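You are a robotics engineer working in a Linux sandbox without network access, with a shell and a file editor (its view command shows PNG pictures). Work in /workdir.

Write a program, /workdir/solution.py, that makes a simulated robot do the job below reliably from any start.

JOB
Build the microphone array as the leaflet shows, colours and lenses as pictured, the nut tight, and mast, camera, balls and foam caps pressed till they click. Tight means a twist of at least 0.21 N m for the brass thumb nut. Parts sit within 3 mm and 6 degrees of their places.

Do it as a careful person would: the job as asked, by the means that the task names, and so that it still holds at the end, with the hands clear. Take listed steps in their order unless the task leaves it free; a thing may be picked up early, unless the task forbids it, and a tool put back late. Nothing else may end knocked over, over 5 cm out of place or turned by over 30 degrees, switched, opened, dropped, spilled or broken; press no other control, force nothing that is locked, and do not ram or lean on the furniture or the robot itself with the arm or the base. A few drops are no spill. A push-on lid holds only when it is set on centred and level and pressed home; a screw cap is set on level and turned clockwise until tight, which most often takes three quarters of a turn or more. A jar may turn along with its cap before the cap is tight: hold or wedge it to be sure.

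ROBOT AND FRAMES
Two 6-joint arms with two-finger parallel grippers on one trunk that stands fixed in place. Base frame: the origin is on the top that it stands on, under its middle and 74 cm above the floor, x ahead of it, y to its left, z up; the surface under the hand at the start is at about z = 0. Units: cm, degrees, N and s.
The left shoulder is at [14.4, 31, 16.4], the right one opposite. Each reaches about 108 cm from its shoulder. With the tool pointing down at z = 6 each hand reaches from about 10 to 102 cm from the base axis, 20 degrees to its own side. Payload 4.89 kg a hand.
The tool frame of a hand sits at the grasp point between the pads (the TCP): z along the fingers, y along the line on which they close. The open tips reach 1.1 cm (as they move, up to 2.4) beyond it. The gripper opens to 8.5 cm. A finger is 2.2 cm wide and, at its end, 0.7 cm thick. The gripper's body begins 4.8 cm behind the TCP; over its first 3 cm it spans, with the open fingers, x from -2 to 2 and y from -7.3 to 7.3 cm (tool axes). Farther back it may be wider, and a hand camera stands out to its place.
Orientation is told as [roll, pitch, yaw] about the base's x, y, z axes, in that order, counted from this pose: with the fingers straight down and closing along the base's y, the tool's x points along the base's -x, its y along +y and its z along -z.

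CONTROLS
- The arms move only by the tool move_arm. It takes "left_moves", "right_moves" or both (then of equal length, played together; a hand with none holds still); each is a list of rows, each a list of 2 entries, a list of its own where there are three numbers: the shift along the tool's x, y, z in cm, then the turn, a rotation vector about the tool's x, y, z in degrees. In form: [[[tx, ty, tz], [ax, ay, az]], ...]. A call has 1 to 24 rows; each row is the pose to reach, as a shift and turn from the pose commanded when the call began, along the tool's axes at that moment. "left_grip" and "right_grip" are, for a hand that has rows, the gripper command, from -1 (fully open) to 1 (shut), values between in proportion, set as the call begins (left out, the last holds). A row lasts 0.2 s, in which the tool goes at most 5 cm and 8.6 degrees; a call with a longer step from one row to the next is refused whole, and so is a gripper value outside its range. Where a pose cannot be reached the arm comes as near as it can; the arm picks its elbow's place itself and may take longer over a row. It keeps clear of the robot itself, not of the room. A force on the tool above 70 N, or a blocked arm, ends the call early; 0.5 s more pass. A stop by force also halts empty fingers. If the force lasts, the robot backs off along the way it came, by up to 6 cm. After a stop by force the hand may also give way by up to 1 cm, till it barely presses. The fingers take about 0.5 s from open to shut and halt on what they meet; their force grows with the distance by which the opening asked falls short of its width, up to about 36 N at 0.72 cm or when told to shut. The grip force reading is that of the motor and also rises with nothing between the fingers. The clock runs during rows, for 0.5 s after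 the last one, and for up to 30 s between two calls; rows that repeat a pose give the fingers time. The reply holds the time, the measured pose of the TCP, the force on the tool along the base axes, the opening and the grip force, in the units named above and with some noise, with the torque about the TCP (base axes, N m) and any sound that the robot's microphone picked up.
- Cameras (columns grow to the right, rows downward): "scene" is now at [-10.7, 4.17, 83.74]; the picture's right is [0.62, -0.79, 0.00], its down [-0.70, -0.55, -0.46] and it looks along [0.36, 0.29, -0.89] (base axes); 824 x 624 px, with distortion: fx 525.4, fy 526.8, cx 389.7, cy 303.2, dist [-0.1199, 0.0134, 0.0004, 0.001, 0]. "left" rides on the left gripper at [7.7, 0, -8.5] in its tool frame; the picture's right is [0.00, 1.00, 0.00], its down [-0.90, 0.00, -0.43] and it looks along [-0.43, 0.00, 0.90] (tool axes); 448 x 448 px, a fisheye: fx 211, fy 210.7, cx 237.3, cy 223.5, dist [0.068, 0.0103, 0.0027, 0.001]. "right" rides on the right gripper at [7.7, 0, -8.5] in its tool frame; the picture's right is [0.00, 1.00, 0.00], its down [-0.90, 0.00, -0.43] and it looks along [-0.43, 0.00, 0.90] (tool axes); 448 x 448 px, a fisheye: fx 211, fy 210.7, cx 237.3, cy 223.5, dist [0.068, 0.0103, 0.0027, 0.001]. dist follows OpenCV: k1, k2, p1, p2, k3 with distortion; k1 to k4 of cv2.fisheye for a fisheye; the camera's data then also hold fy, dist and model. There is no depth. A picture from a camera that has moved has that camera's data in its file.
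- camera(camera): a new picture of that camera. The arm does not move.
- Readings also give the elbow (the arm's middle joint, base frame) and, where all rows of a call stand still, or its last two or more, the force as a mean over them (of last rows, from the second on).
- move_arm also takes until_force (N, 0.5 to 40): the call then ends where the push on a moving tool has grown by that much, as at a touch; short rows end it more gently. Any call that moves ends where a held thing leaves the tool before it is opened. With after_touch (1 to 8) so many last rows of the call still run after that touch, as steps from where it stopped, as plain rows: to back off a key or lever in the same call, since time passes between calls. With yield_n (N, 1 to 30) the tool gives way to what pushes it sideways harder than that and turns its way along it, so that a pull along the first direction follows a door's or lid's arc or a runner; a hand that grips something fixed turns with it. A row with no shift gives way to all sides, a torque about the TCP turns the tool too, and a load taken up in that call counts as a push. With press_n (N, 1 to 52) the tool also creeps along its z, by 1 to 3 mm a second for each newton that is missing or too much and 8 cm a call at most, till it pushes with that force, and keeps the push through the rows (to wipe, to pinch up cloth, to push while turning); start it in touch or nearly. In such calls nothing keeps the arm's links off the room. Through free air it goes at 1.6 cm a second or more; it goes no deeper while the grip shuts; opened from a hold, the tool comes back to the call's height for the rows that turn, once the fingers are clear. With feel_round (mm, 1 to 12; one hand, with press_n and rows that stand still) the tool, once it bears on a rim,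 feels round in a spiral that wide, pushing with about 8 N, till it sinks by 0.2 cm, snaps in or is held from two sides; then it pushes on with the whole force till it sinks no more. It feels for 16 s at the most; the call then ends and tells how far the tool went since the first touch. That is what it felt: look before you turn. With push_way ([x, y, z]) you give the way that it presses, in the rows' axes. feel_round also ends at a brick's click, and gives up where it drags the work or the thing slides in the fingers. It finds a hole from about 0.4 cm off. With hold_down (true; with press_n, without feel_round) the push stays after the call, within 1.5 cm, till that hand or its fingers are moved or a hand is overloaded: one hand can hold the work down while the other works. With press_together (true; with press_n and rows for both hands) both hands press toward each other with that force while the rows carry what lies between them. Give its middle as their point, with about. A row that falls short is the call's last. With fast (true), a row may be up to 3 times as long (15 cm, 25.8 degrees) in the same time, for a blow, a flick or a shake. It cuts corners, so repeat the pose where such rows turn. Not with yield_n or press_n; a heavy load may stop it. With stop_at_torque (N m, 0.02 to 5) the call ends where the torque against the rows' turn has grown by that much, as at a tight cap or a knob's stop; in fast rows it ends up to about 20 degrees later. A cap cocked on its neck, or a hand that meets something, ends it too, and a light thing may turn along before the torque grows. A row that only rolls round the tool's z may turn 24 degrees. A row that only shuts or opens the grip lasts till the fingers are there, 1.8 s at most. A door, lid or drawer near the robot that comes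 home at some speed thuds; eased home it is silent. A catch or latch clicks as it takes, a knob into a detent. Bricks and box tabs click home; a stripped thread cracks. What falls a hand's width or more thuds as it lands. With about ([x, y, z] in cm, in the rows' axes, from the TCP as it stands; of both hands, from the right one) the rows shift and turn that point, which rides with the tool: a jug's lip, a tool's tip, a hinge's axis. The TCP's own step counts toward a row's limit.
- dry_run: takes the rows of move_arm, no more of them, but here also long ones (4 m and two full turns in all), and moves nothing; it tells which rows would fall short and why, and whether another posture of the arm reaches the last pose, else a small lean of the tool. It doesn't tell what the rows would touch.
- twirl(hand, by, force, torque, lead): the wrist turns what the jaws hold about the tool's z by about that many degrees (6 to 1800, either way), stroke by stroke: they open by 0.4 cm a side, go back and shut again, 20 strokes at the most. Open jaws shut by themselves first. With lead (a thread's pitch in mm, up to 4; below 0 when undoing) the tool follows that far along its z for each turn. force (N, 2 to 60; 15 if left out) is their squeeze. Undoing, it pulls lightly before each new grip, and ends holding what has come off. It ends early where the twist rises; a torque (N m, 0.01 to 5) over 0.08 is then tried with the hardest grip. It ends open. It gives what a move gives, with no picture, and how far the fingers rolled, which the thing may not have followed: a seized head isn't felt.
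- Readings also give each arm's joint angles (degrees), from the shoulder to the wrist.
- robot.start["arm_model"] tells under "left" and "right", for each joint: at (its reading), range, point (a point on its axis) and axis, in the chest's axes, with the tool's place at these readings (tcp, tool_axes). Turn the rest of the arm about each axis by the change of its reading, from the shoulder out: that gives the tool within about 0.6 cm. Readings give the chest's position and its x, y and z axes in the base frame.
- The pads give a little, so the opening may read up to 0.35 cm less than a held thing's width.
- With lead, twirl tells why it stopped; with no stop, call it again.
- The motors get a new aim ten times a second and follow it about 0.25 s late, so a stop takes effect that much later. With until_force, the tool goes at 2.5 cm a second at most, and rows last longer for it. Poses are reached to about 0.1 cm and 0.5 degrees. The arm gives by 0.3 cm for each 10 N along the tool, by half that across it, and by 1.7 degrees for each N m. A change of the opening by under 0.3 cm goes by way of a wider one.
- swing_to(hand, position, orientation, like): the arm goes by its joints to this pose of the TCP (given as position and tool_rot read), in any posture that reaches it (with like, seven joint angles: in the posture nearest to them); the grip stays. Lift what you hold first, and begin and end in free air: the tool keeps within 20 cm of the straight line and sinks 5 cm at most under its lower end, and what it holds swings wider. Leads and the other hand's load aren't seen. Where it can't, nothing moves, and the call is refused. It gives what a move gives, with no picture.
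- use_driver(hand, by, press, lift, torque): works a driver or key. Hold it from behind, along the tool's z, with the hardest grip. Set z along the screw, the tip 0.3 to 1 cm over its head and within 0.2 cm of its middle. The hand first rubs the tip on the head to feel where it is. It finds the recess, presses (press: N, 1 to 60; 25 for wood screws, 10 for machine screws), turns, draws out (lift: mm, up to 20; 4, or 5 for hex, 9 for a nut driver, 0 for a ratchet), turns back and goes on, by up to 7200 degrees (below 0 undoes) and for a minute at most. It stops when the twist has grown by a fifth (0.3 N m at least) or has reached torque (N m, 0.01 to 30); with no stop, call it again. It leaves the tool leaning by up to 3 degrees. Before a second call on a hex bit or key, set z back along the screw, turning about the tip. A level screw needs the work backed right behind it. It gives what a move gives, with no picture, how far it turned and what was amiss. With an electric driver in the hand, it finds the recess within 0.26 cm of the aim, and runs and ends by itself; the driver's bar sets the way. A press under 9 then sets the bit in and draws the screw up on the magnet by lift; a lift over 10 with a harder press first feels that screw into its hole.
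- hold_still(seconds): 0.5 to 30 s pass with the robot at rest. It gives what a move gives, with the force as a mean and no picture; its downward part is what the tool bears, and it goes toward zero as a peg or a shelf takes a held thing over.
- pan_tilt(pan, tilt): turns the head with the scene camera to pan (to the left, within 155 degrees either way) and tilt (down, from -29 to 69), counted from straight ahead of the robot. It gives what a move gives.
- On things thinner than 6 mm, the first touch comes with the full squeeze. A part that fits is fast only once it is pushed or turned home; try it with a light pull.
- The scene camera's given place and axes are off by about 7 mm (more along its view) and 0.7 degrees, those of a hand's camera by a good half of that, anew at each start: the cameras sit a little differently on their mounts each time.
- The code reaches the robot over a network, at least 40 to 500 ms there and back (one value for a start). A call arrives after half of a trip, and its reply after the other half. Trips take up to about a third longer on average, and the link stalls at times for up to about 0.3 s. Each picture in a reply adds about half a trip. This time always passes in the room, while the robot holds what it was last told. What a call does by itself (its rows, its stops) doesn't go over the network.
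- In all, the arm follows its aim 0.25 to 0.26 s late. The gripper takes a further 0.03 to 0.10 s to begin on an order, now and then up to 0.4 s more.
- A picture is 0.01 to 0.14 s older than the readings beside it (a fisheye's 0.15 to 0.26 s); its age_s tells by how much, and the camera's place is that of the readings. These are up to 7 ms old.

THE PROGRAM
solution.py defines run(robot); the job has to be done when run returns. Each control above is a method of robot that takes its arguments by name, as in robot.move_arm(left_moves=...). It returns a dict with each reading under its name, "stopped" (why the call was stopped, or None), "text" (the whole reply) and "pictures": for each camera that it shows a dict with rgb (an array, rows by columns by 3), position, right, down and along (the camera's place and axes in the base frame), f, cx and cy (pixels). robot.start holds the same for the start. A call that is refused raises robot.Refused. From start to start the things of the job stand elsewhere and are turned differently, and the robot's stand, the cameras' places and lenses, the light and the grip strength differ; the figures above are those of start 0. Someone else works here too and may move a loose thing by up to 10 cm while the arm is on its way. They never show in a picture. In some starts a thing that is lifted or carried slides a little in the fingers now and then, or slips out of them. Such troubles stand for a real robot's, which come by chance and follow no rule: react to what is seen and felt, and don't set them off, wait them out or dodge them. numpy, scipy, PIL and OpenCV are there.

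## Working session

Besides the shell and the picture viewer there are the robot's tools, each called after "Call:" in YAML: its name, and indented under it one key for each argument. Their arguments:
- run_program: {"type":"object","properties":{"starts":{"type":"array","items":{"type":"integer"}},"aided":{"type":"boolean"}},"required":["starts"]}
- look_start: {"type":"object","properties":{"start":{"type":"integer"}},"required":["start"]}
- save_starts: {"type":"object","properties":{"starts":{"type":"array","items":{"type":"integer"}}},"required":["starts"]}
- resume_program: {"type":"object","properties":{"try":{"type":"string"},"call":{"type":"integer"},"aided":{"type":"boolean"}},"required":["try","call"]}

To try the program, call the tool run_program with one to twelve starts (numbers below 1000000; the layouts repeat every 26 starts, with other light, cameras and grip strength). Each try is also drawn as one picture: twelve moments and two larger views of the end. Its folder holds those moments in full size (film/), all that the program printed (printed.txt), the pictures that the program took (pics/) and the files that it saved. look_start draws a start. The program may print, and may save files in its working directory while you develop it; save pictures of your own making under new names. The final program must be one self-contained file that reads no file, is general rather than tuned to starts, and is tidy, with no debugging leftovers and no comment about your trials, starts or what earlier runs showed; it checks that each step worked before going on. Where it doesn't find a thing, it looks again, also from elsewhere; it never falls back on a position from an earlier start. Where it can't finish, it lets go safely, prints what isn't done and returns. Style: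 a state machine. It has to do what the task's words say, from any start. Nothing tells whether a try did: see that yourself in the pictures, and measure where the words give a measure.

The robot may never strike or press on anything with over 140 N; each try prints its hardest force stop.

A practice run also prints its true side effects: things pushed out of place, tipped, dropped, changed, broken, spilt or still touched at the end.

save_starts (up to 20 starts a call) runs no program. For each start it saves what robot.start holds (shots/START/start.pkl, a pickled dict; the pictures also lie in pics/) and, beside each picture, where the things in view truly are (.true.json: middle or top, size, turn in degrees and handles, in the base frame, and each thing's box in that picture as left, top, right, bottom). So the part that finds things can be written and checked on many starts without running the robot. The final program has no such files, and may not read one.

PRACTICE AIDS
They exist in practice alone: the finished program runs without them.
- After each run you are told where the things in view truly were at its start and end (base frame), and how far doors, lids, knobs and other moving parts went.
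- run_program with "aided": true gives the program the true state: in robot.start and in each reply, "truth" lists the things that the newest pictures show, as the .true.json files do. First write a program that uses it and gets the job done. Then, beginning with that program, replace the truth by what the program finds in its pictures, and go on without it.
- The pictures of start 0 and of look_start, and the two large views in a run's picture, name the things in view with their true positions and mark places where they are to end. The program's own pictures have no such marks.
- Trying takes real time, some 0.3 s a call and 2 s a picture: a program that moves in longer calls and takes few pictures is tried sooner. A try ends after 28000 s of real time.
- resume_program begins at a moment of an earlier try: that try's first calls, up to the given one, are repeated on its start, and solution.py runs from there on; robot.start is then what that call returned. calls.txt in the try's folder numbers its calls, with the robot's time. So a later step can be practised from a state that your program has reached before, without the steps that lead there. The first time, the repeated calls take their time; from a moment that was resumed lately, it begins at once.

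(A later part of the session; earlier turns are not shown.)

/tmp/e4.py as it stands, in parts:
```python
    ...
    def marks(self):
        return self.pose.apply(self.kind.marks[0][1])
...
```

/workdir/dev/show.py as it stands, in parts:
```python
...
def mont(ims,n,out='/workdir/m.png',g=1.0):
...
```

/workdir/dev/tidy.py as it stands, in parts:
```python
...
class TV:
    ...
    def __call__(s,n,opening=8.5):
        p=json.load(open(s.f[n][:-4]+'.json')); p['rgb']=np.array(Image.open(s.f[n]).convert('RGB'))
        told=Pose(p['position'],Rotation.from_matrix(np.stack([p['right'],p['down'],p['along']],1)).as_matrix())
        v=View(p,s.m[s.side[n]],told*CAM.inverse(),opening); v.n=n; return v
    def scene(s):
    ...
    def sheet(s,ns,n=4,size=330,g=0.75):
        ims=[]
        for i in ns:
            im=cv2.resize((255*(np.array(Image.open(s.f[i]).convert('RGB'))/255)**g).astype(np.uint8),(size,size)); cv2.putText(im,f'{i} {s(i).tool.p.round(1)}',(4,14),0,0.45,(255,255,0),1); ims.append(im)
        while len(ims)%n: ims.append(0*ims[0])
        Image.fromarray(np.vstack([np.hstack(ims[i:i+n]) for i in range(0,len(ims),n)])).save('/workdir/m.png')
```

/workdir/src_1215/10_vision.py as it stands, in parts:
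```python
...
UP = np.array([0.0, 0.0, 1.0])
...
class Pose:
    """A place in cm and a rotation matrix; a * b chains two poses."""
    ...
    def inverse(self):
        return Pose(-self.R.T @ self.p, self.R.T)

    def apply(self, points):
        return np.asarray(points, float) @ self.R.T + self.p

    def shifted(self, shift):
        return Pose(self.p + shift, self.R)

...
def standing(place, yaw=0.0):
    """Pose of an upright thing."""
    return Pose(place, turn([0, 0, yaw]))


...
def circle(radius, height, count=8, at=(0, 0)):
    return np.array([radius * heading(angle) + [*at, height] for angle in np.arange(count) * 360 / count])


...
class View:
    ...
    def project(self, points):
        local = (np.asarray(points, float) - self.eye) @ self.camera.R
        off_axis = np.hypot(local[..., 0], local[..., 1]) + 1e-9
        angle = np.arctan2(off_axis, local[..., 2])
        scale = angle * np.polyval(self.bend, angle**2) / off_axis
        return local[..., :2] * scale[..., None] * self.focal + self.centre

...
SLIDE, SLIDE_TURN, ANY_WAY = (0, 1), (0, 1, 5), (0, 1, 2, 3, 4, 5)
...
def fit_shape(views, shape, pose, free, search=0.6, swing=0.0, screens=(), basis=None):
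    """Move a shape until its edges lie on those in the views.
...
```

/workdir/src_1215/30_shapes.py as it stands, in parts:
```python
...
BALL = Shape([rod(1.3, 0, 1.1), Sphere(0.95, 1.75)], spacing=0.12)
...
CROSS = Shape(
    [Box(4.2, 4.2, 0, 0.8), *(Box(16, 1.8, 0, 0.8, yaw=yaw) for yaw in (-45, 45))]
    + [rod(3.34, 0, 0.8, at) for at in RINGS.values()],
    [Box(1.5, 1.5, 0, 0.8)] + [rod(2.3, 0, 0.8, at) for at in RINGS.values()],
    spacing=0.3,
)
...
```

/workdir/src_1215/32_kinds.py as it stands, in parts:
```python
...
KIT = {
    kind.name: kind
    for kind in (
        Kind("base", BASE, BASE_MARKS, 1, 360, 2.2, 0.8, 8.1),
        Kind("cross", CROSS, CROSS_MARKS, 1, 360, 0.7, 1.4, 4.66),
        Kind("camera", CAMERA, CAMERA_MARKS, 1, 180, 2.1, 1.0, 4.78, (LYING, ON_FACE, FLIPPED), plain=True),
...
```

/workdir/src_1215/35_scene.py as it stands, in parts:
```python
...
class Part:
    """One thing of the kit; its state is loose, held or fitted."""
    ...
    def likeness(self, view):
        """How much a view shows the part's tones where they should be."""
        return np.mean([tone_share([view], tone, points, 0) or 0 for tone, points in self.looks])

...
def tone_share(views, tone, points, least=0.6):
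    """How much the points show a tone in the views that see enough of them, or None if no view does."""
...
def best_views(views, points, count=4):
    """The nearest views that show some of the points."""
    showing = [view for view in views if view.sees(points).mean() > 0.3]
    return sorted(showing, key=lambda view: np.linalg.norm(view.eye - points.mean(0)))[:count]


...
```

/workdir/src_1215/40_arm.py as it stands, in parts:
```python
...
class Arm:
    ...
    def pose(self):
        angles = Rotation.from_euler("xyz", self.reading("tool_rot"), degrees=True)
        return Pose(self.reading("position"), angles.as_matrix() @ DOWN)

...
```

View /workdir/m.png

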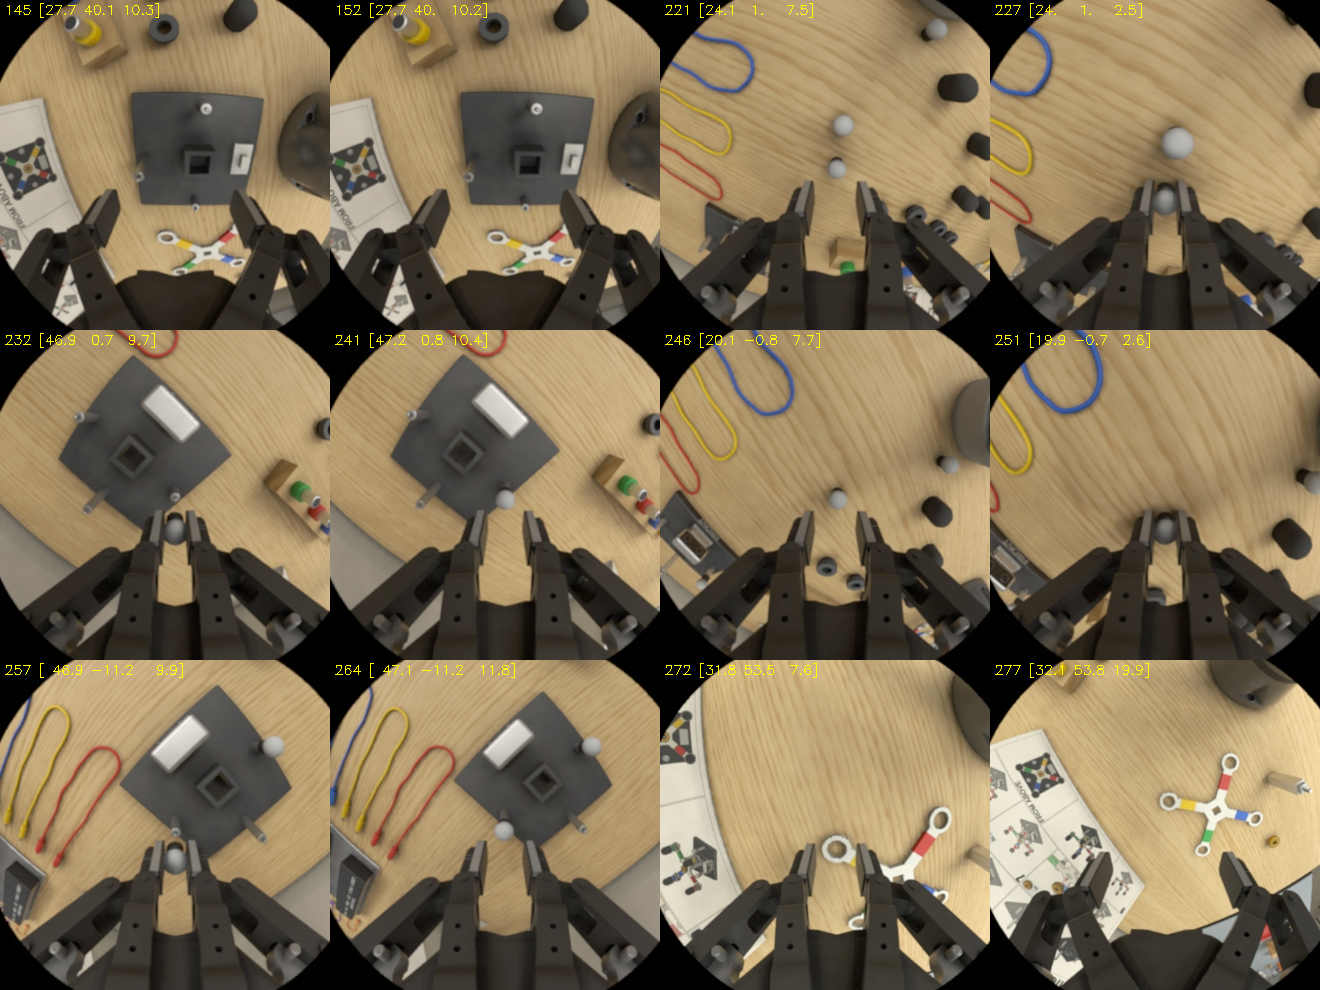

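```bash
cd /workdir && sed -i 's/opening); v.n=n; return v/opening); v.n=n; v.picture=p; return v/' dev/tidy.py; OMP_NUM_THREADS=1 python3 -m dev.t57; cat dev/t9.py; sed -n 40,42p dev/use.py
```

```text
[7.76 1.67 1.75]
114 [16.08  0.22 29.98] steep 0.96 pale 0.60 grey 1.00
123 [23.35 12.88 29.88] steep 0.83 pale 0.69 grey 1.00
128 [26.87 23.47 29.76] steep 0.69 pale 0.75 grey 1.00
56 [14.24 80.84 30.16] steep 0.34 pale 0.00 grey 1.00
[(np.float64(0.59), array([20.03, -0.6 ,  1.35])), (np.float64(0.43), array([24.02,  1.17,  1.35]))]
[(0.91, array([19.84, -0.63])), (0.9, array([23.74,  1.17])), (0.65, array([7.24, 1.77])), (0.6, array([19.54, 40.47])), (0.6, array([19.84, 43.17])), (0.58, array([22.84, 64.17])), (0.56, array([27.64, 63.87])), (0.53, array([27.64, 59.37])), (0.52, array([30.64, 67.17])), (0.52, array([19.84, 67.17])), (0.51, array([30.04, 77.07])), (0.51, array([60.04, 56.97])), (0.51, array([31.24, 80.07])), (0.5, array([23.14, 59.37])), (0.5, array([60.04, 61.17])), (0.47, array([49.54, 69.27])), (0.46, array([46.84, 52.47])), (0.45, array([44.74, 38.67])), (0.45, array([54.04, 54.27])), (0.45, array([43.54, 29.07])), (0.44, array([44.14, 35.07])), (0.42, array([ 0.34, -4.83])), (0.41, array([46.54, 50.37])), (0.41, array([60.04, 71.07])), (0.41, array([-3.56,  2.67])), (0.4, array([19.84, 56.37])), (0.39, array([31.84, 69.57])), (0.38, array([30.64, 56.07])), (0.38, array([18.94, 69.57])), (0.37, array([51.34, 50.67]))]
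[]
0.5903225806451613 [7.67 1.72 0.  ]
from dev.t5 import *
import multiprocessing as mp
NM={'array base':'base','white cross':'cross','square mast':'mast','brass thumb nut':'nut','stereo camera':'camera','marker ball':'ball','rubber mount':'mount','round foam cap':'cap',**{c+' pencil microphone':c+' microphone' for c in RINGS}}
def job(n):
    V=load(n); T=truths(n); t=time.time(); out=[]
    sc=Scene([column((6,42),7.5,3),column((6,42),6.3,22.5),column((6,-42),6.3,22.5),column((0,0),5,80)])
    vs=V[1:7]+V[15:22]+[V[11]]
    sc.find_leaflet(vs); sc.review(vs); sc.chart_table(vs+V[7:15])
    msg=[]
    for p in sc.parts:
        m=min(T,key=lambda t:np.hypot(*(t['centre'][:2]-p.pose.p[:2]))); d=p.pose.p[:2]-m['centre'][:2]
        if (np.hypot(*d)>0.7 and p.kind.name not in ('ball','cap')) or np.hypot(*d)<2 and NM[m['name']]!=p.kind.name: msg.append((p.kind.name,p.pose.p[:2].round(),NM[m['name']] if np.hypot(*d)<2 else ''))
    miss=[t['name'] for t in T if not any(np.hypot(*(t['centre'][:2]-p.pose.p[:2]))<0.7 and NM[t['name']]==p.kind.name for p in sc.parts)]
    S,r=sc.free_table; ok=(S[:,0]>35)&(S[:,1]<20)&(S[:,1]>-30)
    print(n,'%.1fs'%(time.time()-t),len(sc.leaflet),'lack',[k.name for k in sc.lacking()],'miss',miss,msg,S[ok][r[ok].argmax()][:2],r[ok].max().round(1),flush=True)
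    return sc
if __name__=='__main__':
    cv2.setNumThreads(1)
    res=mp.Pool(2).map(job,range(26))

def survey(n):
    run=16 if n in (0,1,8,11) else 20 if n<15 else 21
    V=views((run,n)); return V[:22] if run==16 else V
```

```bash
cd /workdir && cat > dev/t58.py <<'E'
from dev.tidy import *
t=TV('039_start128')
t.sheet([114,123,292,330,357,378,398,421,440,460,481,486])
high=[v for v in (t(n) for n in t.n[4:t.k+12]) if v.eye[2]>28]
k=KIT['ball']; pose=Pose([7.24,1.77,0]); marks=pose.apply(k.marks[0][1]); V=best_views(high,marks)
f=fit_shape(V,BALL,pose,SLIDE,0.5,0); print(f.support,f.pose.p)
out=pose.apply(circle(1.6,1.5,20)); print([tone_share([v],'wood',out,0.3) for v in V])
for n in (1,2,3):
    f=fit_shape(V[:n],BALL,pose,SLIDE,0.5,0); print(f.support,f.pose.p)
E
OMP_NUM_THREADS=1 python3 -m dev.t58; sed -n '/^class Probes/,$p' src/10_vision.py
```

```text
0.5903225806451613 [7.67 1.72 0.  ]
[0.5641176700592041, 0.3386274576187134, 0.39137253165245056, 0.0]
0.6451612903225806 [7.51 1.84 0.  ]
0.7553956834532374 [7.65 1.73 0.  ]
0.8198198198198198 [7.67 1.72 0.  ]
class Probes:
    """Contrast across a shape's edges in one view, and how each edge moves with the shape."""

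    def __init__(self, view, shape, pose, span, screens=()):
        points, tangents = shape.edges(pose.inverse().apply(view.eye))
        points, tangents = pose.apply(points), tangents @ pose.R.T
        seen = view.sees(points) if len(points) else np.zeros(0, bool)
        for screen, place in screens:
            seen &= ~screen.hides(place.inverse().apply(points), place.inverse().apply(view.eye), 0.08)
        self.points, tangents = points[seen], tangents[seen]
        self.offsets = np.arange(-span, span + 0.01, PROBE_STEP)
        self.pixels = view.project(self.points)
        along = unit(view.project(self.points + 0.01 * tangents) - self.pixels)
        self.normals = along[:, ::-1] * [1, -1]
        moved = view.project(self.points + 0.01 * np.eye(3)[:, None]) - self.pixels
        by_shift = (moved * self.normals).sum(-1).T / 0.01
        self.rates = np.c_[by_shift, np.radians(np.cross(self.points - pose.p, by_shift))]
        self.contrast = np.zeros((0, len(self.offsets)))
        if len(self.points):
            stations = np.arange(-span - PROBE_STEP, span + PROBE_STEP + 0.01, PROBE_STEP)
            line = self.pixels[:, None] + stations[:, None] * self.normals[:, None]
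            colour = np.sqrt(sum(view.sample(view.rgb, line + s * along[:, None]) for s in (-1, 0, 1)) * 85 + 60)
            self.contrast = np.linalg.norm(colour[:, 2:] - colour[:, :-2], axis=-1) / (2 * PROBE_STEP)
            self.contrast *= view.sample(view.clear, line[:, 1:-1]) > 0.5

    def peaks(self):
        """Offset in pixels and strength of the edge nearest to each probe's middle."""
        level = self.contrast
        crest = (level[:, 1:-1] >= level[:, :-2]) & (level[:, 1:-1] > level[:, 2:])
        merit = crest * level[:, 1:-1] * np.exp(-((self.offsets[1:-1] / self.offsets[-1] * 1.5) ** 2))
        rows, best = np.arange(len(level)), merit.argmax(1) + 1
        before, top, after = (level[rows, best + step] for step in (-1, 0, 1))
        fine = np.clip(0.5 * (after - before) / np.maximum(2 * top - before - after, 1e-6), -0.5, 0.5)
        return self.offsets[best] + fine * PROBE_STEP, top * (merit.max(1) > 0)


@dataclasses.dataclass
class Fit:
    pose: Pose
    support: float
    count: int


def fit_shape(views, shape, pose, free, search=0.6, swing=0.0, screens=(), basis=None):
    """Move a shape until its edges lie on those in the views.

    free lists the shifts (0 to 2) and turns (3 to 5) that may change, counted along basis.
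    The first search covers that many cm and degrees. support is the share of edges that were met.
    """
    ways = np.kron(np.eye(2), np.eye(3) if basis is None else basis)[:, list(free)]
    if search:
        nearest = min(np.linalg.norm(view.eye - pose.p) for view in views)
        span = np.ceil(min(30, 240 * (1.5 * search + np.radians(swing) * shape.reach / 2) / nearest))
        probes = [Probes(view, shape, pose, span, screens) for view in views]
        contrast = np.concatenate([probe.contrast for probe in probes])
        if len(contrast) < 8:
            return Fit(pose, 0.0, 0)
        contrast = ndimage.gaussian_filter1d(np.tanh(contrast / 0.8), 1.0, axis=1)
        rates = np.concatenate([probe.rates for probe in probes]) @ ways
        limits = [search if index < 3 else swing for index in free]
        levels = max(3, min(25, int(6000 ** (1 / max(1, np.count_nonzero(limits))))) | 1)
        grid = np.array(list(itertools.product(*(np.linspace(-1, 1, levels) * l if l else [0] for l in limits))))
        pick = np.arange(0, len(rates), 1 + len(rates) // 500)
        column = np.clip(np.rint((grid @ rates[pick].T + span) / PROBE_STEP), 0, contrast.shape[1] - 1).astype(int)
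        pose = pose.nudged(ways @ grid[contrast[pick, column].sum(1).argmax()])
    support, count = 0.0, 0
    for span, scatter in ((3.5, 1.5), (2.5, 0.9), (2.0, 0.7), (2.0, 0.7)):
        probes = [Probes(view, shape, pose, span, screens) for view in views]
        count = sum(len(probe.points) for probe in probes)
        if count < 8:
            return Fit(pose, 0.0, count)
        offsets, strength = (np.concatenate(part) for part in zip(*(p.peaks() for p in probes if len(p.points))))
        rates = np.concatenate([probe.rates for probe in probes]) @ ways
        stiffness = np.diag([4.0 if index < 3 else 0.02 for index in free])
        change = np.zeros(len(free))
        for _ in range(5):
            miss = offsets - rates @ change
            weight = np.tanh(strength / 0.6) ** 2 / (1 + (miss / scatter) ** 2) ** 2
            change = np.linalg.solve((rates.T * weight) @ rates + stiffness, (rates.T * weight) @ offsets)
        pose = pose.nudged(ways @ change)
        support = float(np.mean((strength > 0.15) & (np.abs(miss) < 1.0)))
    return Fit(pose, support, count)
```

View /workdir/m.png

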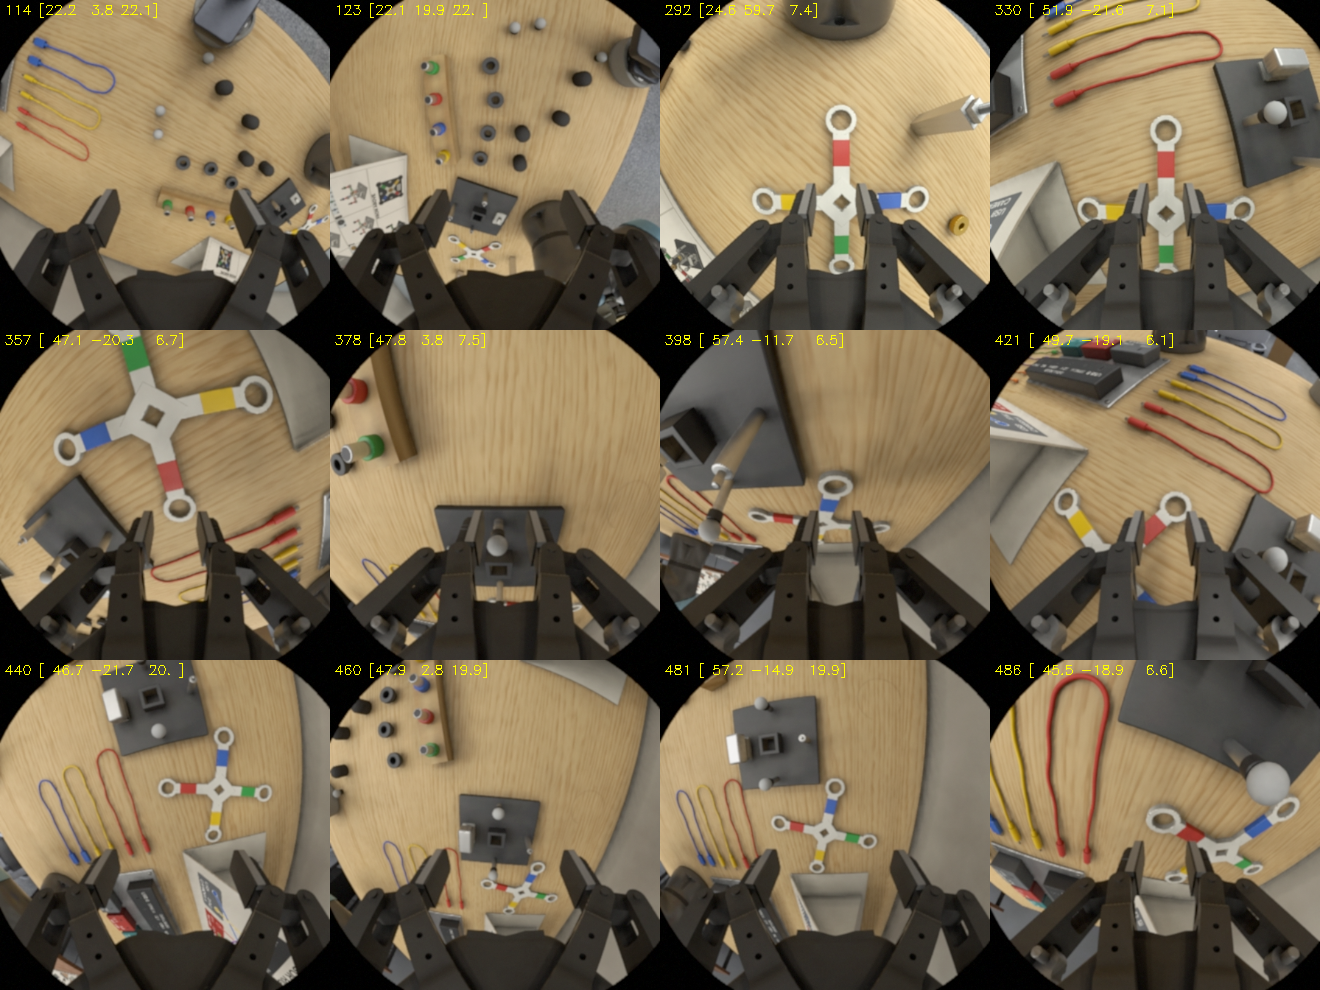

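```bash
cd /workdir && cat > dev/t59.py <<'E'
from dev.tidy import *
t=TV('039_start127')
print([(n,t(n).tool.p.round().astype(int).tolist()) for n in t.n if 400<n<600])
E
OMP_NUM_THREADS=1 python3 -m dev.t59
```

```text
[(410, [54, -2, 17]), (420, [26, 15, 6]), (426, [26, 15, 3]), (431, [48, 5, 16]), (441, [48, 4, 16]), (447, [27, 26, 6]), (453, [27, 26, 3]), (458, [48, -9, 16]), (465, [48, -9, 16]), (471, [38, 30, 6]), (476, [38, 30, 3]), (484, [61, -9, 16]), (494, [61, -9, 16]), (500, [14, 19, 7]), (507, [14, 18, 3]), (513, [61, 4, 16]), (522, [61, 4, 16]), (528, [38, 14, 12]), (533, [38, 14, 6]), (540, [48, 4, 19]), (548, [48, 4, 19]), (554, [34, 23, 12]), (559, [34, 24, 6]), (566, [48, -9, 21]), (571, [48, -9, 19]), (577, [49, -8, 20]), (581, [47, -8, 20]), (586, [48, -10, 20]), (591, [47, -17, 20]), (596, [55, -6, 20])]
```

```bash
cd /workdir && sed -n 559,578p runs/039_start127/calls.txt | tr '\n' ';'; cat > dev/t59.py <<'E'
from dev.tidy import *
t=TV('039_start127')
t.sheet([540,554,559,566,571,577,581,591])
E
OMP_NUM_THREADS=1 python3 -m dev.t59
```

```text
559 974.1 s move_arm;560 975.3 s hold_still;561 975.4 s camera;562 975.5 s dry_run;563 977.3 s move_arm;564 978.5 s hold_still;565 978.7 s camera;566 978.9 s dry_run;567 982.5 s move_arm;568 983.6 s hold_still;569 983.8 s camera;570 983.9 s dry_run;571 986.5 s move_arm;572 987.7 s hold_still;573 987.8 s camera;574 988.0 s dry_run;575 991.0 s move_arm;576 993.8 s move_arm;577 995.0 s hold_still;578 995.1 s camera;
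```

View /workdir/m.png

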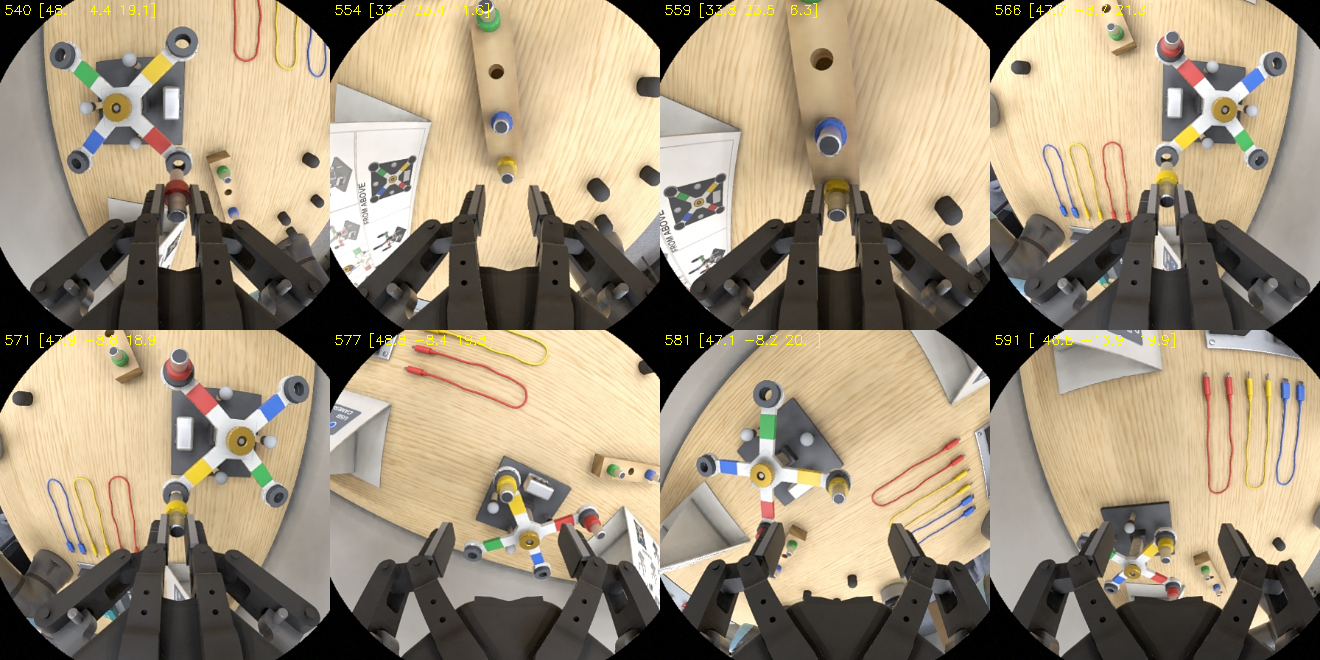

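```bash
cd /workdir && cat > dev/t59.py <<'E'
from dev.tidy import *
for r,a,b in (('129',280,420),('106',200,330),('106',560,700),('105',320,420),('109',135,200),('116',320,420),('123',420,620)):
    t=TV('039_start'+r)
    print(r,' '.join('%d:%s'%(n,','.join(map(str,t(n).tool.p.round().astype(int).tolist()))) for n in t.n if a<n<b))
E
OMP_NUM_THREADS=1 python3 -m dev.t59
```

```text
129 283:49,-2,12 288:35,3,7 294:35,3,3 301:55,4,11 311:55,4,13 319:16,78,16 325:16,78,8 333:49,4,17 337:49,4,13 348:43,-12,15 357:43,-12,15 362:43,-12,8 370:49,4,17 374:49,4,13 385:33,-4,15 391:33,-4,15 397:33,-4,8 403:49,4,17 415:49,4,16
106 201:41,-3,11 211:41,-3,9 221:20,2,8 227:20,2,3 233:46,3,10 243:46,3,10 250:31,-1,8 257:30,-1,3 263:46,-9,10 274:46,-9,9 292:40,-19,7 297:40,-19,8 304:40,-19,3 310:46,-9,10 320:46,-9,12 327:8,15,8
106 572:18,36,6 580:17,36,3 586:52,3,16 596:52,3,16 603:32,12,12 609:32,12,6 616:39,4,19 624:39,4,19 629:35,22,12 635:34,22,6 643:39,-10,21 653:40,-9,19 658:31,7,11 663:31,7,6 669:53,-9,21 679:53,-9,18 696:46,-19,11
105 324:22,76,16 332:22,76,8 338:47,-5,17 349:47,-5,16 354:28,60,9 359:28,60,3 368:28,73,7 373:28,72,9 378:28,72,3 387:47,-6,15 395:47,-5,14 409:47,-5,15
109 138:31,34,22 142:28,38,22 148:28,41,10 157:28,39,20 162:27,38,20 168:29,37,20 173:28,41,10 179:28,40,3 197:47,-3,9
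116 324:9,72,16 330:9,73,8 337:46,-2,17 346:46,-2,16 351:26,61,9 359:27,60,3 366:46,-2,16 376:46,-2,15 388:48,-20,6 398:48,-20,9 404:48,-20,2 410:46,-2,16
123 426:17,61,3 434:20,78,6 439:19,78,6 445:19,78,3 451:51,-2,17 466:51,-2,17 477:25,22,7 483:25,22,3 489:45,5,16 497:44,5,16 502:32,25,6 510:32,25,3 515:44,-8,16 524:44,-8,16 529:35,16,6 535:35,16,3 542:58,-8,16 552:58,-8,16 563:35,-7,6 568:34,-7,6 573:34,-7,3 578:58,-8,16 587:57,-8,16 592:37,8,6 599:37,9,3 606:58,5,16 616:58,5,16
```

```bash
cd /workdir && cat >> dev/tidy.py <<'E'
def crops(L,n=6,size=220,r=70,g=0.75,ahead=3.0):
    ims=[]; T={}
    for run,ns in L:
        t=T.setdefault(run,TV(run))
        for i in ns:
            v=t(i); c=v.project(v.tool.apply([0,0,ahead])); k=size/2/r
            im=cv2.warpAffine(v.picture['rgb'],np.array([[k,0,size/2-k*c[0]],[0,k,size/2-k*c[1]]]),(size,size),flags=cv2.INTER_CUBIC)
            im=(255*(im/255)**g).astype(np.uint8); cv2.putText(im,f'{run[9:]}/{i} z{v.tool.p[2]:.1f}',(4,14),0,0.45,(255,255,0),1); ims.append(im)
    mont(ims,n)
E
cat > dev/t59.py <<'E'
from dev.tidy import *
R='039_start'
crops([(R+'129',[325,333,337,362,370,374]),(R+'106',[257,263,274,663,669,679]),(R+'105',[378,387,395,409]),(R+'116',[366,376]),(R+'123',[535,542,552,578,587]),(R+'109',[148])])
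E
OMP_NUM_THREADS=1 python3 -m dev.t59
```

```text
(no output)
```

View /workdir/m.png

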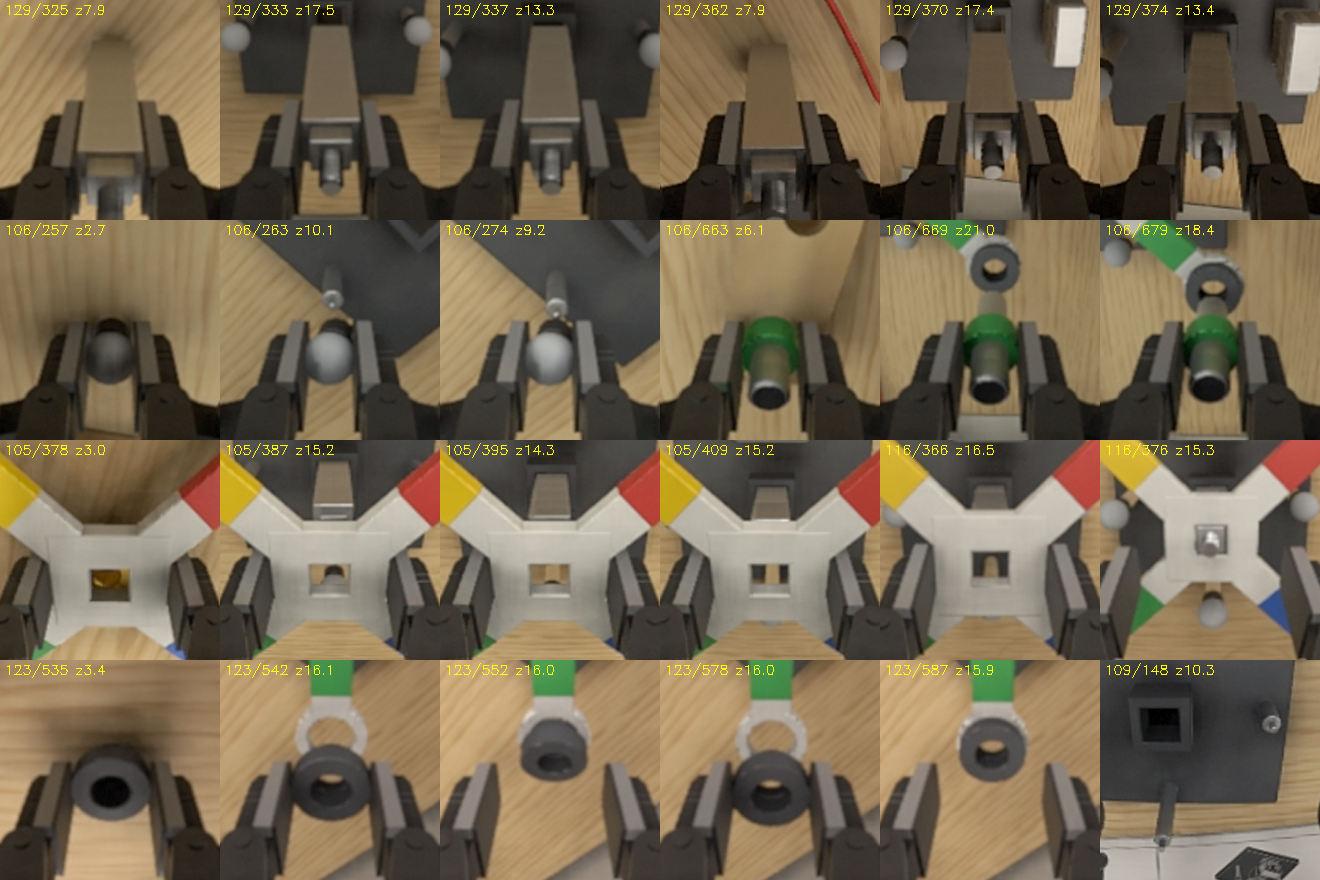

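```bash
cd /workdir && cat > dev/t60.py <<'E'
from dev.tidy import *
R='039_start'
for r,name,ns in (('129','mast',[325,333,337,362,370,374,403]),('106','green microphone',[663,669,679]),('127','yellow microphone',[559,566,571]),('106','ball',[257,263,274]),('123','mount',[535,542,578])):
    t=TV(R+r); k=KIT[name]; v=t(ns[0],k.width)
    P=standing([*v.tool.p[:2],k.foot],v.tool.yaw); P=fit_shape([v],k.shape,P,(0,),0.25,basis=P.R).pose; h=v.tool.inverse()*P
    for n in ns:
        v=t(n,k.width); held=v.tool*h; B=standing((0,0,0),v.tool.yaw).R; o=[]
        f=fit_shape([v],k.shape,held,(0,),0.5,basis=B); o.append('x %.2f s%.2f'%((f.pose.p-held.p)@B[:,0],f.support))
        for dz in (0,-1.2,-2.4):
            f=fit_shape([v],k.shape,held.shifted(dz*UP),(2,),0.8,basis=B); g=fit_shape([v],k.shape,f.pose,(0,2,4),0.2,6,basis=B)
            o.append('z %.2f s%.2f n%d l%.2f (%.2f %.2f %.1f s%.2f)'%((f.pose.p-held.p)[2],f.support,f.count,Part(k,f.pose).likeness(v),(g.pose.p-held.p)@B[:,0],(g.pose.p-held.p)[2],g.pose.tilt,g.support))
        print(r,name[:5],n,' | '.join(o))
E
OMP_NUM_THREADS=1 python3 -m dev.t60
```

```text
129 mast 325 x -0.00 s0.71 | z 0.00 s0.71 n133 l0.62 (0.01 -0.24 1.3 s0.74) | z -1.02 s0.58 n145 l0.00 (-0.28 -0.48 2.7 s0.68) | z -1.37 s0.52 n147 l0.00 (-0.13 -0.77 0.6 s0.58)
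129 mast 333 x -0.34 s0.59 | z -0.65 s0.64 n138 l0.50 (-0.39 -1.34 2.1 s0.84) | z -1.71 s0.76 n153 l0.99 (-0.35 -1.44 1.1 s0.82) | z -1.72 s0.76 n153 l0.99 (-0.35 -1.44 1.1 s0.82)
129 mast 337 x -0.34 s0.61 | z -0.66 s0.58 n138 l0.64 (-0.37 -1.32 1.5 s0.80) | z -1.71 s0.74 n156 l1.00 (-0.32 -1.39 0.5 s0.81) | z -1.75 s0.72 n158 l1.00 (-0.33 -1.39 0.5 s0.81)
129 mast 362 x -0.01 s0.81 | z -0.02 s0.79 n136 l0.74 (0.05 -0.18 1.2 s0.82) | z -1.07 s0.63 n144 l0.36 (-0.17 -1.00 5.3 s0.76) | z -1.44 s0.60 n150 l0.54 (-0.06 -1.28 2.1 s0.66)
129 mast 370 x 0.27 s0.48 | z -0.21 s0.55 n136 l0.38 (0.18 0.20 0.3 s0.51) | z -2.05 s0.79 n163 l0.65 (0.11 -1.99 0.1 s0.84) | z -2.05 s0.79 n163 l0.65 (0.11 -1.99 0.1 s0.84)
129 mast 374 x -0.57 s0.52 | z -0.53 s0.62 n136 l0.49 (-0.16 -1.19 5.1 s0.62) | z -2.03 s0.72 n163 l0.99 (0.10 -1.79 1.3 s0.73) | z -2.03 s0.72 n163 l0.99 (0.10 -1.79 1.3 s0.72)
129 mast 403 x -0.02 s0.71 | z -0.02 s0.72 n136 l0.68 (-0.48 0.14 2.5 s0.73) | z -1.07 s0.53 n144 l0.26 (-0.06 -0.92 0.1 s0.60) | z -2.87 s0.31 n181 l0.00 (-0.21 -2.20 1.5 s0.43)
106 green 663 x 0.00 s0.54 | z -0.03 s0.58 n140 l0.80 (0.18 -0.41 1.2 s0.61) | z -1.25 s0.43 n146 l0.38 (0.15 -0.98 3.8 s0.42) | z -1.98 s0.39 n158 l0.27 (0.68 -1.87 4.0 s0.48)
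106 green 669 x -0.07 s0.72 | z -0.20 s0.70 n138 l0.70 (0.28 -0.71 0.7 s0.90) | z -1.50 s0.61 n152 l0.46 (0.17 -1.58 1.3 s0.65) | z -2.21 s0.52 n161 l0.37 (-0.30 -1.72 5.2 s0.56)
106 green 679 x -0.06 s0.58 | z -0.15 s0.64 n138 l0.75 (0.56 -0.67 2.9 s0.86) | z -1.42 s0.60 n149 l0.44 (0.12 -1.61 0.6 s0.60) | z -2.23 s0.49 n160 l0.25 (0.12 -1.61 0.6 s0.62)
127 yello 559 x 0.00 s0.71 | z 0.00 s0.68 n142 l0.75 (0.08 -0.56 3.7 s0.68) | z -1.33 s0.52 n148 l0.40 (0.32 -0.97 6.2 s0.59) | z -2.03 s0.48 n161 l0.31 (0.22 -1.05 4.6 s0.57)
127 yello 566 x 0.27 s0.43 | z 0.39 s0.51 n142 l0.00 (0.71 -0.95 8.2 s0.57) | z -1.57 s0.83 n151 l0.70 (0.26 -2.16 1.1 s0.88) | z -1.57 s0.83 n151 l0.70 (0.26 -2.16 1.1 s0.88)
127 yello 571 x 0.27 s0.44 | z 0.40 s0.52 n141 l0.00 (0.25 -1.06 14.9 s0.52) | z -1.62 s0.75 n151 l0.72 (0.23 -2.32 2.8 s0.81) | z -1.62 s0.75 n151 l0.72 (0.23 -2.32 2.8 s0.81)
106 ball 257 x -0.00 s0.81 | z -0.02 s0.79 n53 l0.00 (0.17 -0.28 1.3 s0.85) | z -0.94 s0.58 n52 l0.00 (0.42 -1.65 0.1 s0.62) | z -3.42 s0.22 n63 l0.00 (0.26 -3.18 13.1 s0.49)
106 ball 263 x 0.01 s0.72 | z 0.00 s0.72 n53 l0.82 (0.03 -0.16 3.0 s0.74) | z -0.88 s0.56 n52 l1.00 (-0.07 -0.71 4.8 s0.55) | z -3.33 s0.48 n61 l0.15 (0.49 -3.34 15.4 s0.64)
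106 ball 274 x 0.03 s0.70 | z 0.03 s0.70 n53 l0.81 (0.16 -0.07 2.3 s0.71) | z -1.05 s0.60 n52 l0.87 (-0.08 -1.21 6.9 s0.46) | z -1.47 s0.61 n54 l0.50 (-0.10 -1.19 7.0 s0.50)
123 mount 535 x -0.00 s0.76 | z -0.02 s0.77 n117 l1.00 (-0.09 -0.00 3.1 s0.88) | z -0.96 s0.34 n116 l1.00 (-0.22 -0.67 1.2 s0.40) | z -3.11 s0.29 n147 l0.38 (-0.38 -2.48 5.2 s0.35)
123 mount 542 x -0.04 s0.80 | z -0.07 s0.82 n115 l1.00 (0.41 -0.46 4.9 s0.96) | z -0.90 s0.29 n115 l1.00 (0.11 -0.22 0.5 s0.86) | z -2.31 s0.32 n144 l0.50 (0.10 -2.92 6.4 s0.49)
123 mount 578 x 0.23 s0.74 | z 0.44 s0.46 n114 l1.00 (0.38 -0.20 0.4 s0.78) | z -1.82 s0.34 n130 l0.52 (-0.03 -2.34 8.2 s0.52) | z -1.82 s0.34 n130 l0.52 (-0.03 -2.34 8.2 s0.52)
```

```bash
cd /workdir && grep -h -A6 "^release" runs/03[68]_*/log.txt | grep "fit " | awk '{n=$2; s=$6; gsub(/[\[\]]/," "); for(i=1;i<=NF;i++) if($i=="change"){d=sqrt($(i+1)^2+$(i+2)^2)}; a[n]=a[n] sprintf(" %s/%.2f",s,d)} END{for(k in a) if(k=="CROSS"||k=="MIC"||k=="MOUNT") print k,a[k]}'; grep -h -A4 "^sight" runs/03[68]_*/log.txt | grep "fit " | awk '{n=$2; for(i=1;i<=NF;i++) if($i=="sup") s=$(i+1); if(s<0.62) a[n]=a[n] " " s; c[n]++} END{for(k in c) print k,c[k],a[k]}'; cat > dev/t61.py <<'E'
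from dev.tidy import *
t=TV('039_start116')
for n in (376,)+tuple(n for n in t.n if 410<n<430):
    v=t(n,5.66); f=fit_shape([v],CROSS,standing([46.2,-2,9.7],-90),SLIDE_TURN,0.4,4); g=fit_shape([v],CROSS,standing([46.2,-2,9.7],-90),SLIDE,0.25); h=fit_shape([v],CROSS,f.pose,ANY_WAY,0)
    print(n,v.tool.p,f.pose.p,f.pose.yaw,f.support,g.pose.p,g.support,h.pose.p,h.pose.tilt,h.support)
t=TV('039_start128')
for n in (221,246,272,292,330,357,378,398,421,486):
    v=t(n,3.3); f=fit_shape([v],BALL,Pose([*v.tool.p[:2],0]),SLIDE,0.5,6); print(n,'%.2f %.2f'%(f.support,Part(KIT['ball'],f.pose).likeness(v)))
E
OMP_NUM_THREADS=1 python3 -m dev.t61
```

```text
MOUNT  0.93/0.04 0.83/0.19 0.97/0.11 0.83/0.16 0.93/0.02 0.83/0.06 0.95/0.02 0.87/0.08 0.90/0.04 0.80/0.05 0.97/0.07 0.90/0.08 0.74/0.20 0.81/0.15 0.85/0.04 0.82/0.01 0.67/0.14 0.77/0.04 0.80/0.10 0.69/0.09 0.90/0.04 0.67/0.06 0.90/0.09 0.75/0.10 0.89/0.07 0.82/0.07 0.85/0.10 0.85/0.12 0.93/0.04 0.77/0.09 0.94/0.05 0.76/0.17 0.82/0.06 0.86/0.03 0.96/0.07 0.92/0.01 0.93/0.06 0.84/0.07 0.95/0.11 0.94/0.04 0.81/0.10 0.61/0.30 0.92/0.04 0.82/0.05 0.72/0.14 0.84/0.12
MIC  0.95/0.08 0.80/0.06 0.84/0.11 0.78/0.05 0.78/0.08 0.78/0.12 0.80/0.09 0.76/0.02 0.81/0.04 0.80/0.06 0.84/0.10 0.78/0.08 0.72/0.16 0.77/0.10 0.73/0.11 0.78/0.08 0.80/0.02 0.79/0.10 0.76/0.04 0.74/0.18 0.80/0.11 0.79/0.11 0.79/0.08 0.75/0.04 0.88/0.12 0.88/0.03 0.79/0.17 0.82/0.14 0.84/0.05 0.78/0.15 0.82/0.05 0.74/0.12 0.82/0.08 0.87/0.14 0.83/0.12 0.82/0.07
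CROSS  0.74/0.07 0.80/0.08 0.70/0.07 0.77/0.05 0.78/0.16 0.85/0.05 0.72/0.26 0.74/0.15 0.73/0.08 0.91/0.03 0.73/0.07 0.87/0.13
NUT 17  0.27
MAST 15 
MOUNT 53  0.29 0.29
MIC 37 
CROSS 24 
BALL 62  0.58 0.59 0.55 0.61 0.58 0.60 0.37 0.50 0.54 0.58
BASE 27  0.59 0.18 0.16
CAMERA 44  0.32 0.53 0.60 0.59 0.59 0.56 0.60 0.32 0.37 0.56 0.61 0.49 0.46 0.48 0.58 0.61
CAP 40  0.34
376 [46.38 -1.99 15.32] [46.07 -2.01  9.7 ] -91.44820622730997 0.7281795511221946 [45.89 -1.87  9.7 ] 0.43532338308457713 [46.06 -2.01  9.74] 0.11826287385380552 0.7331670822942643
420 [46.08 -2.04 14.96] [46.05 -1.96  9.7 ] -91.11700039944353 0.8115577889447236 [45.9  -2.05  9.7 ] 0.5365239294710328 [46.05 -1.95  9.67] 0.07029813242595852 0.8241206030150754
221 0.89 1.00
246 0.80 1.00
272 0.43 0.24
292 0.32 1.00
330 0.44 1.00
357 0.53 0.00
378 0.33 0.00
398 0.34 0.01
421 0.40 0.00
486 0.49 0.16
```

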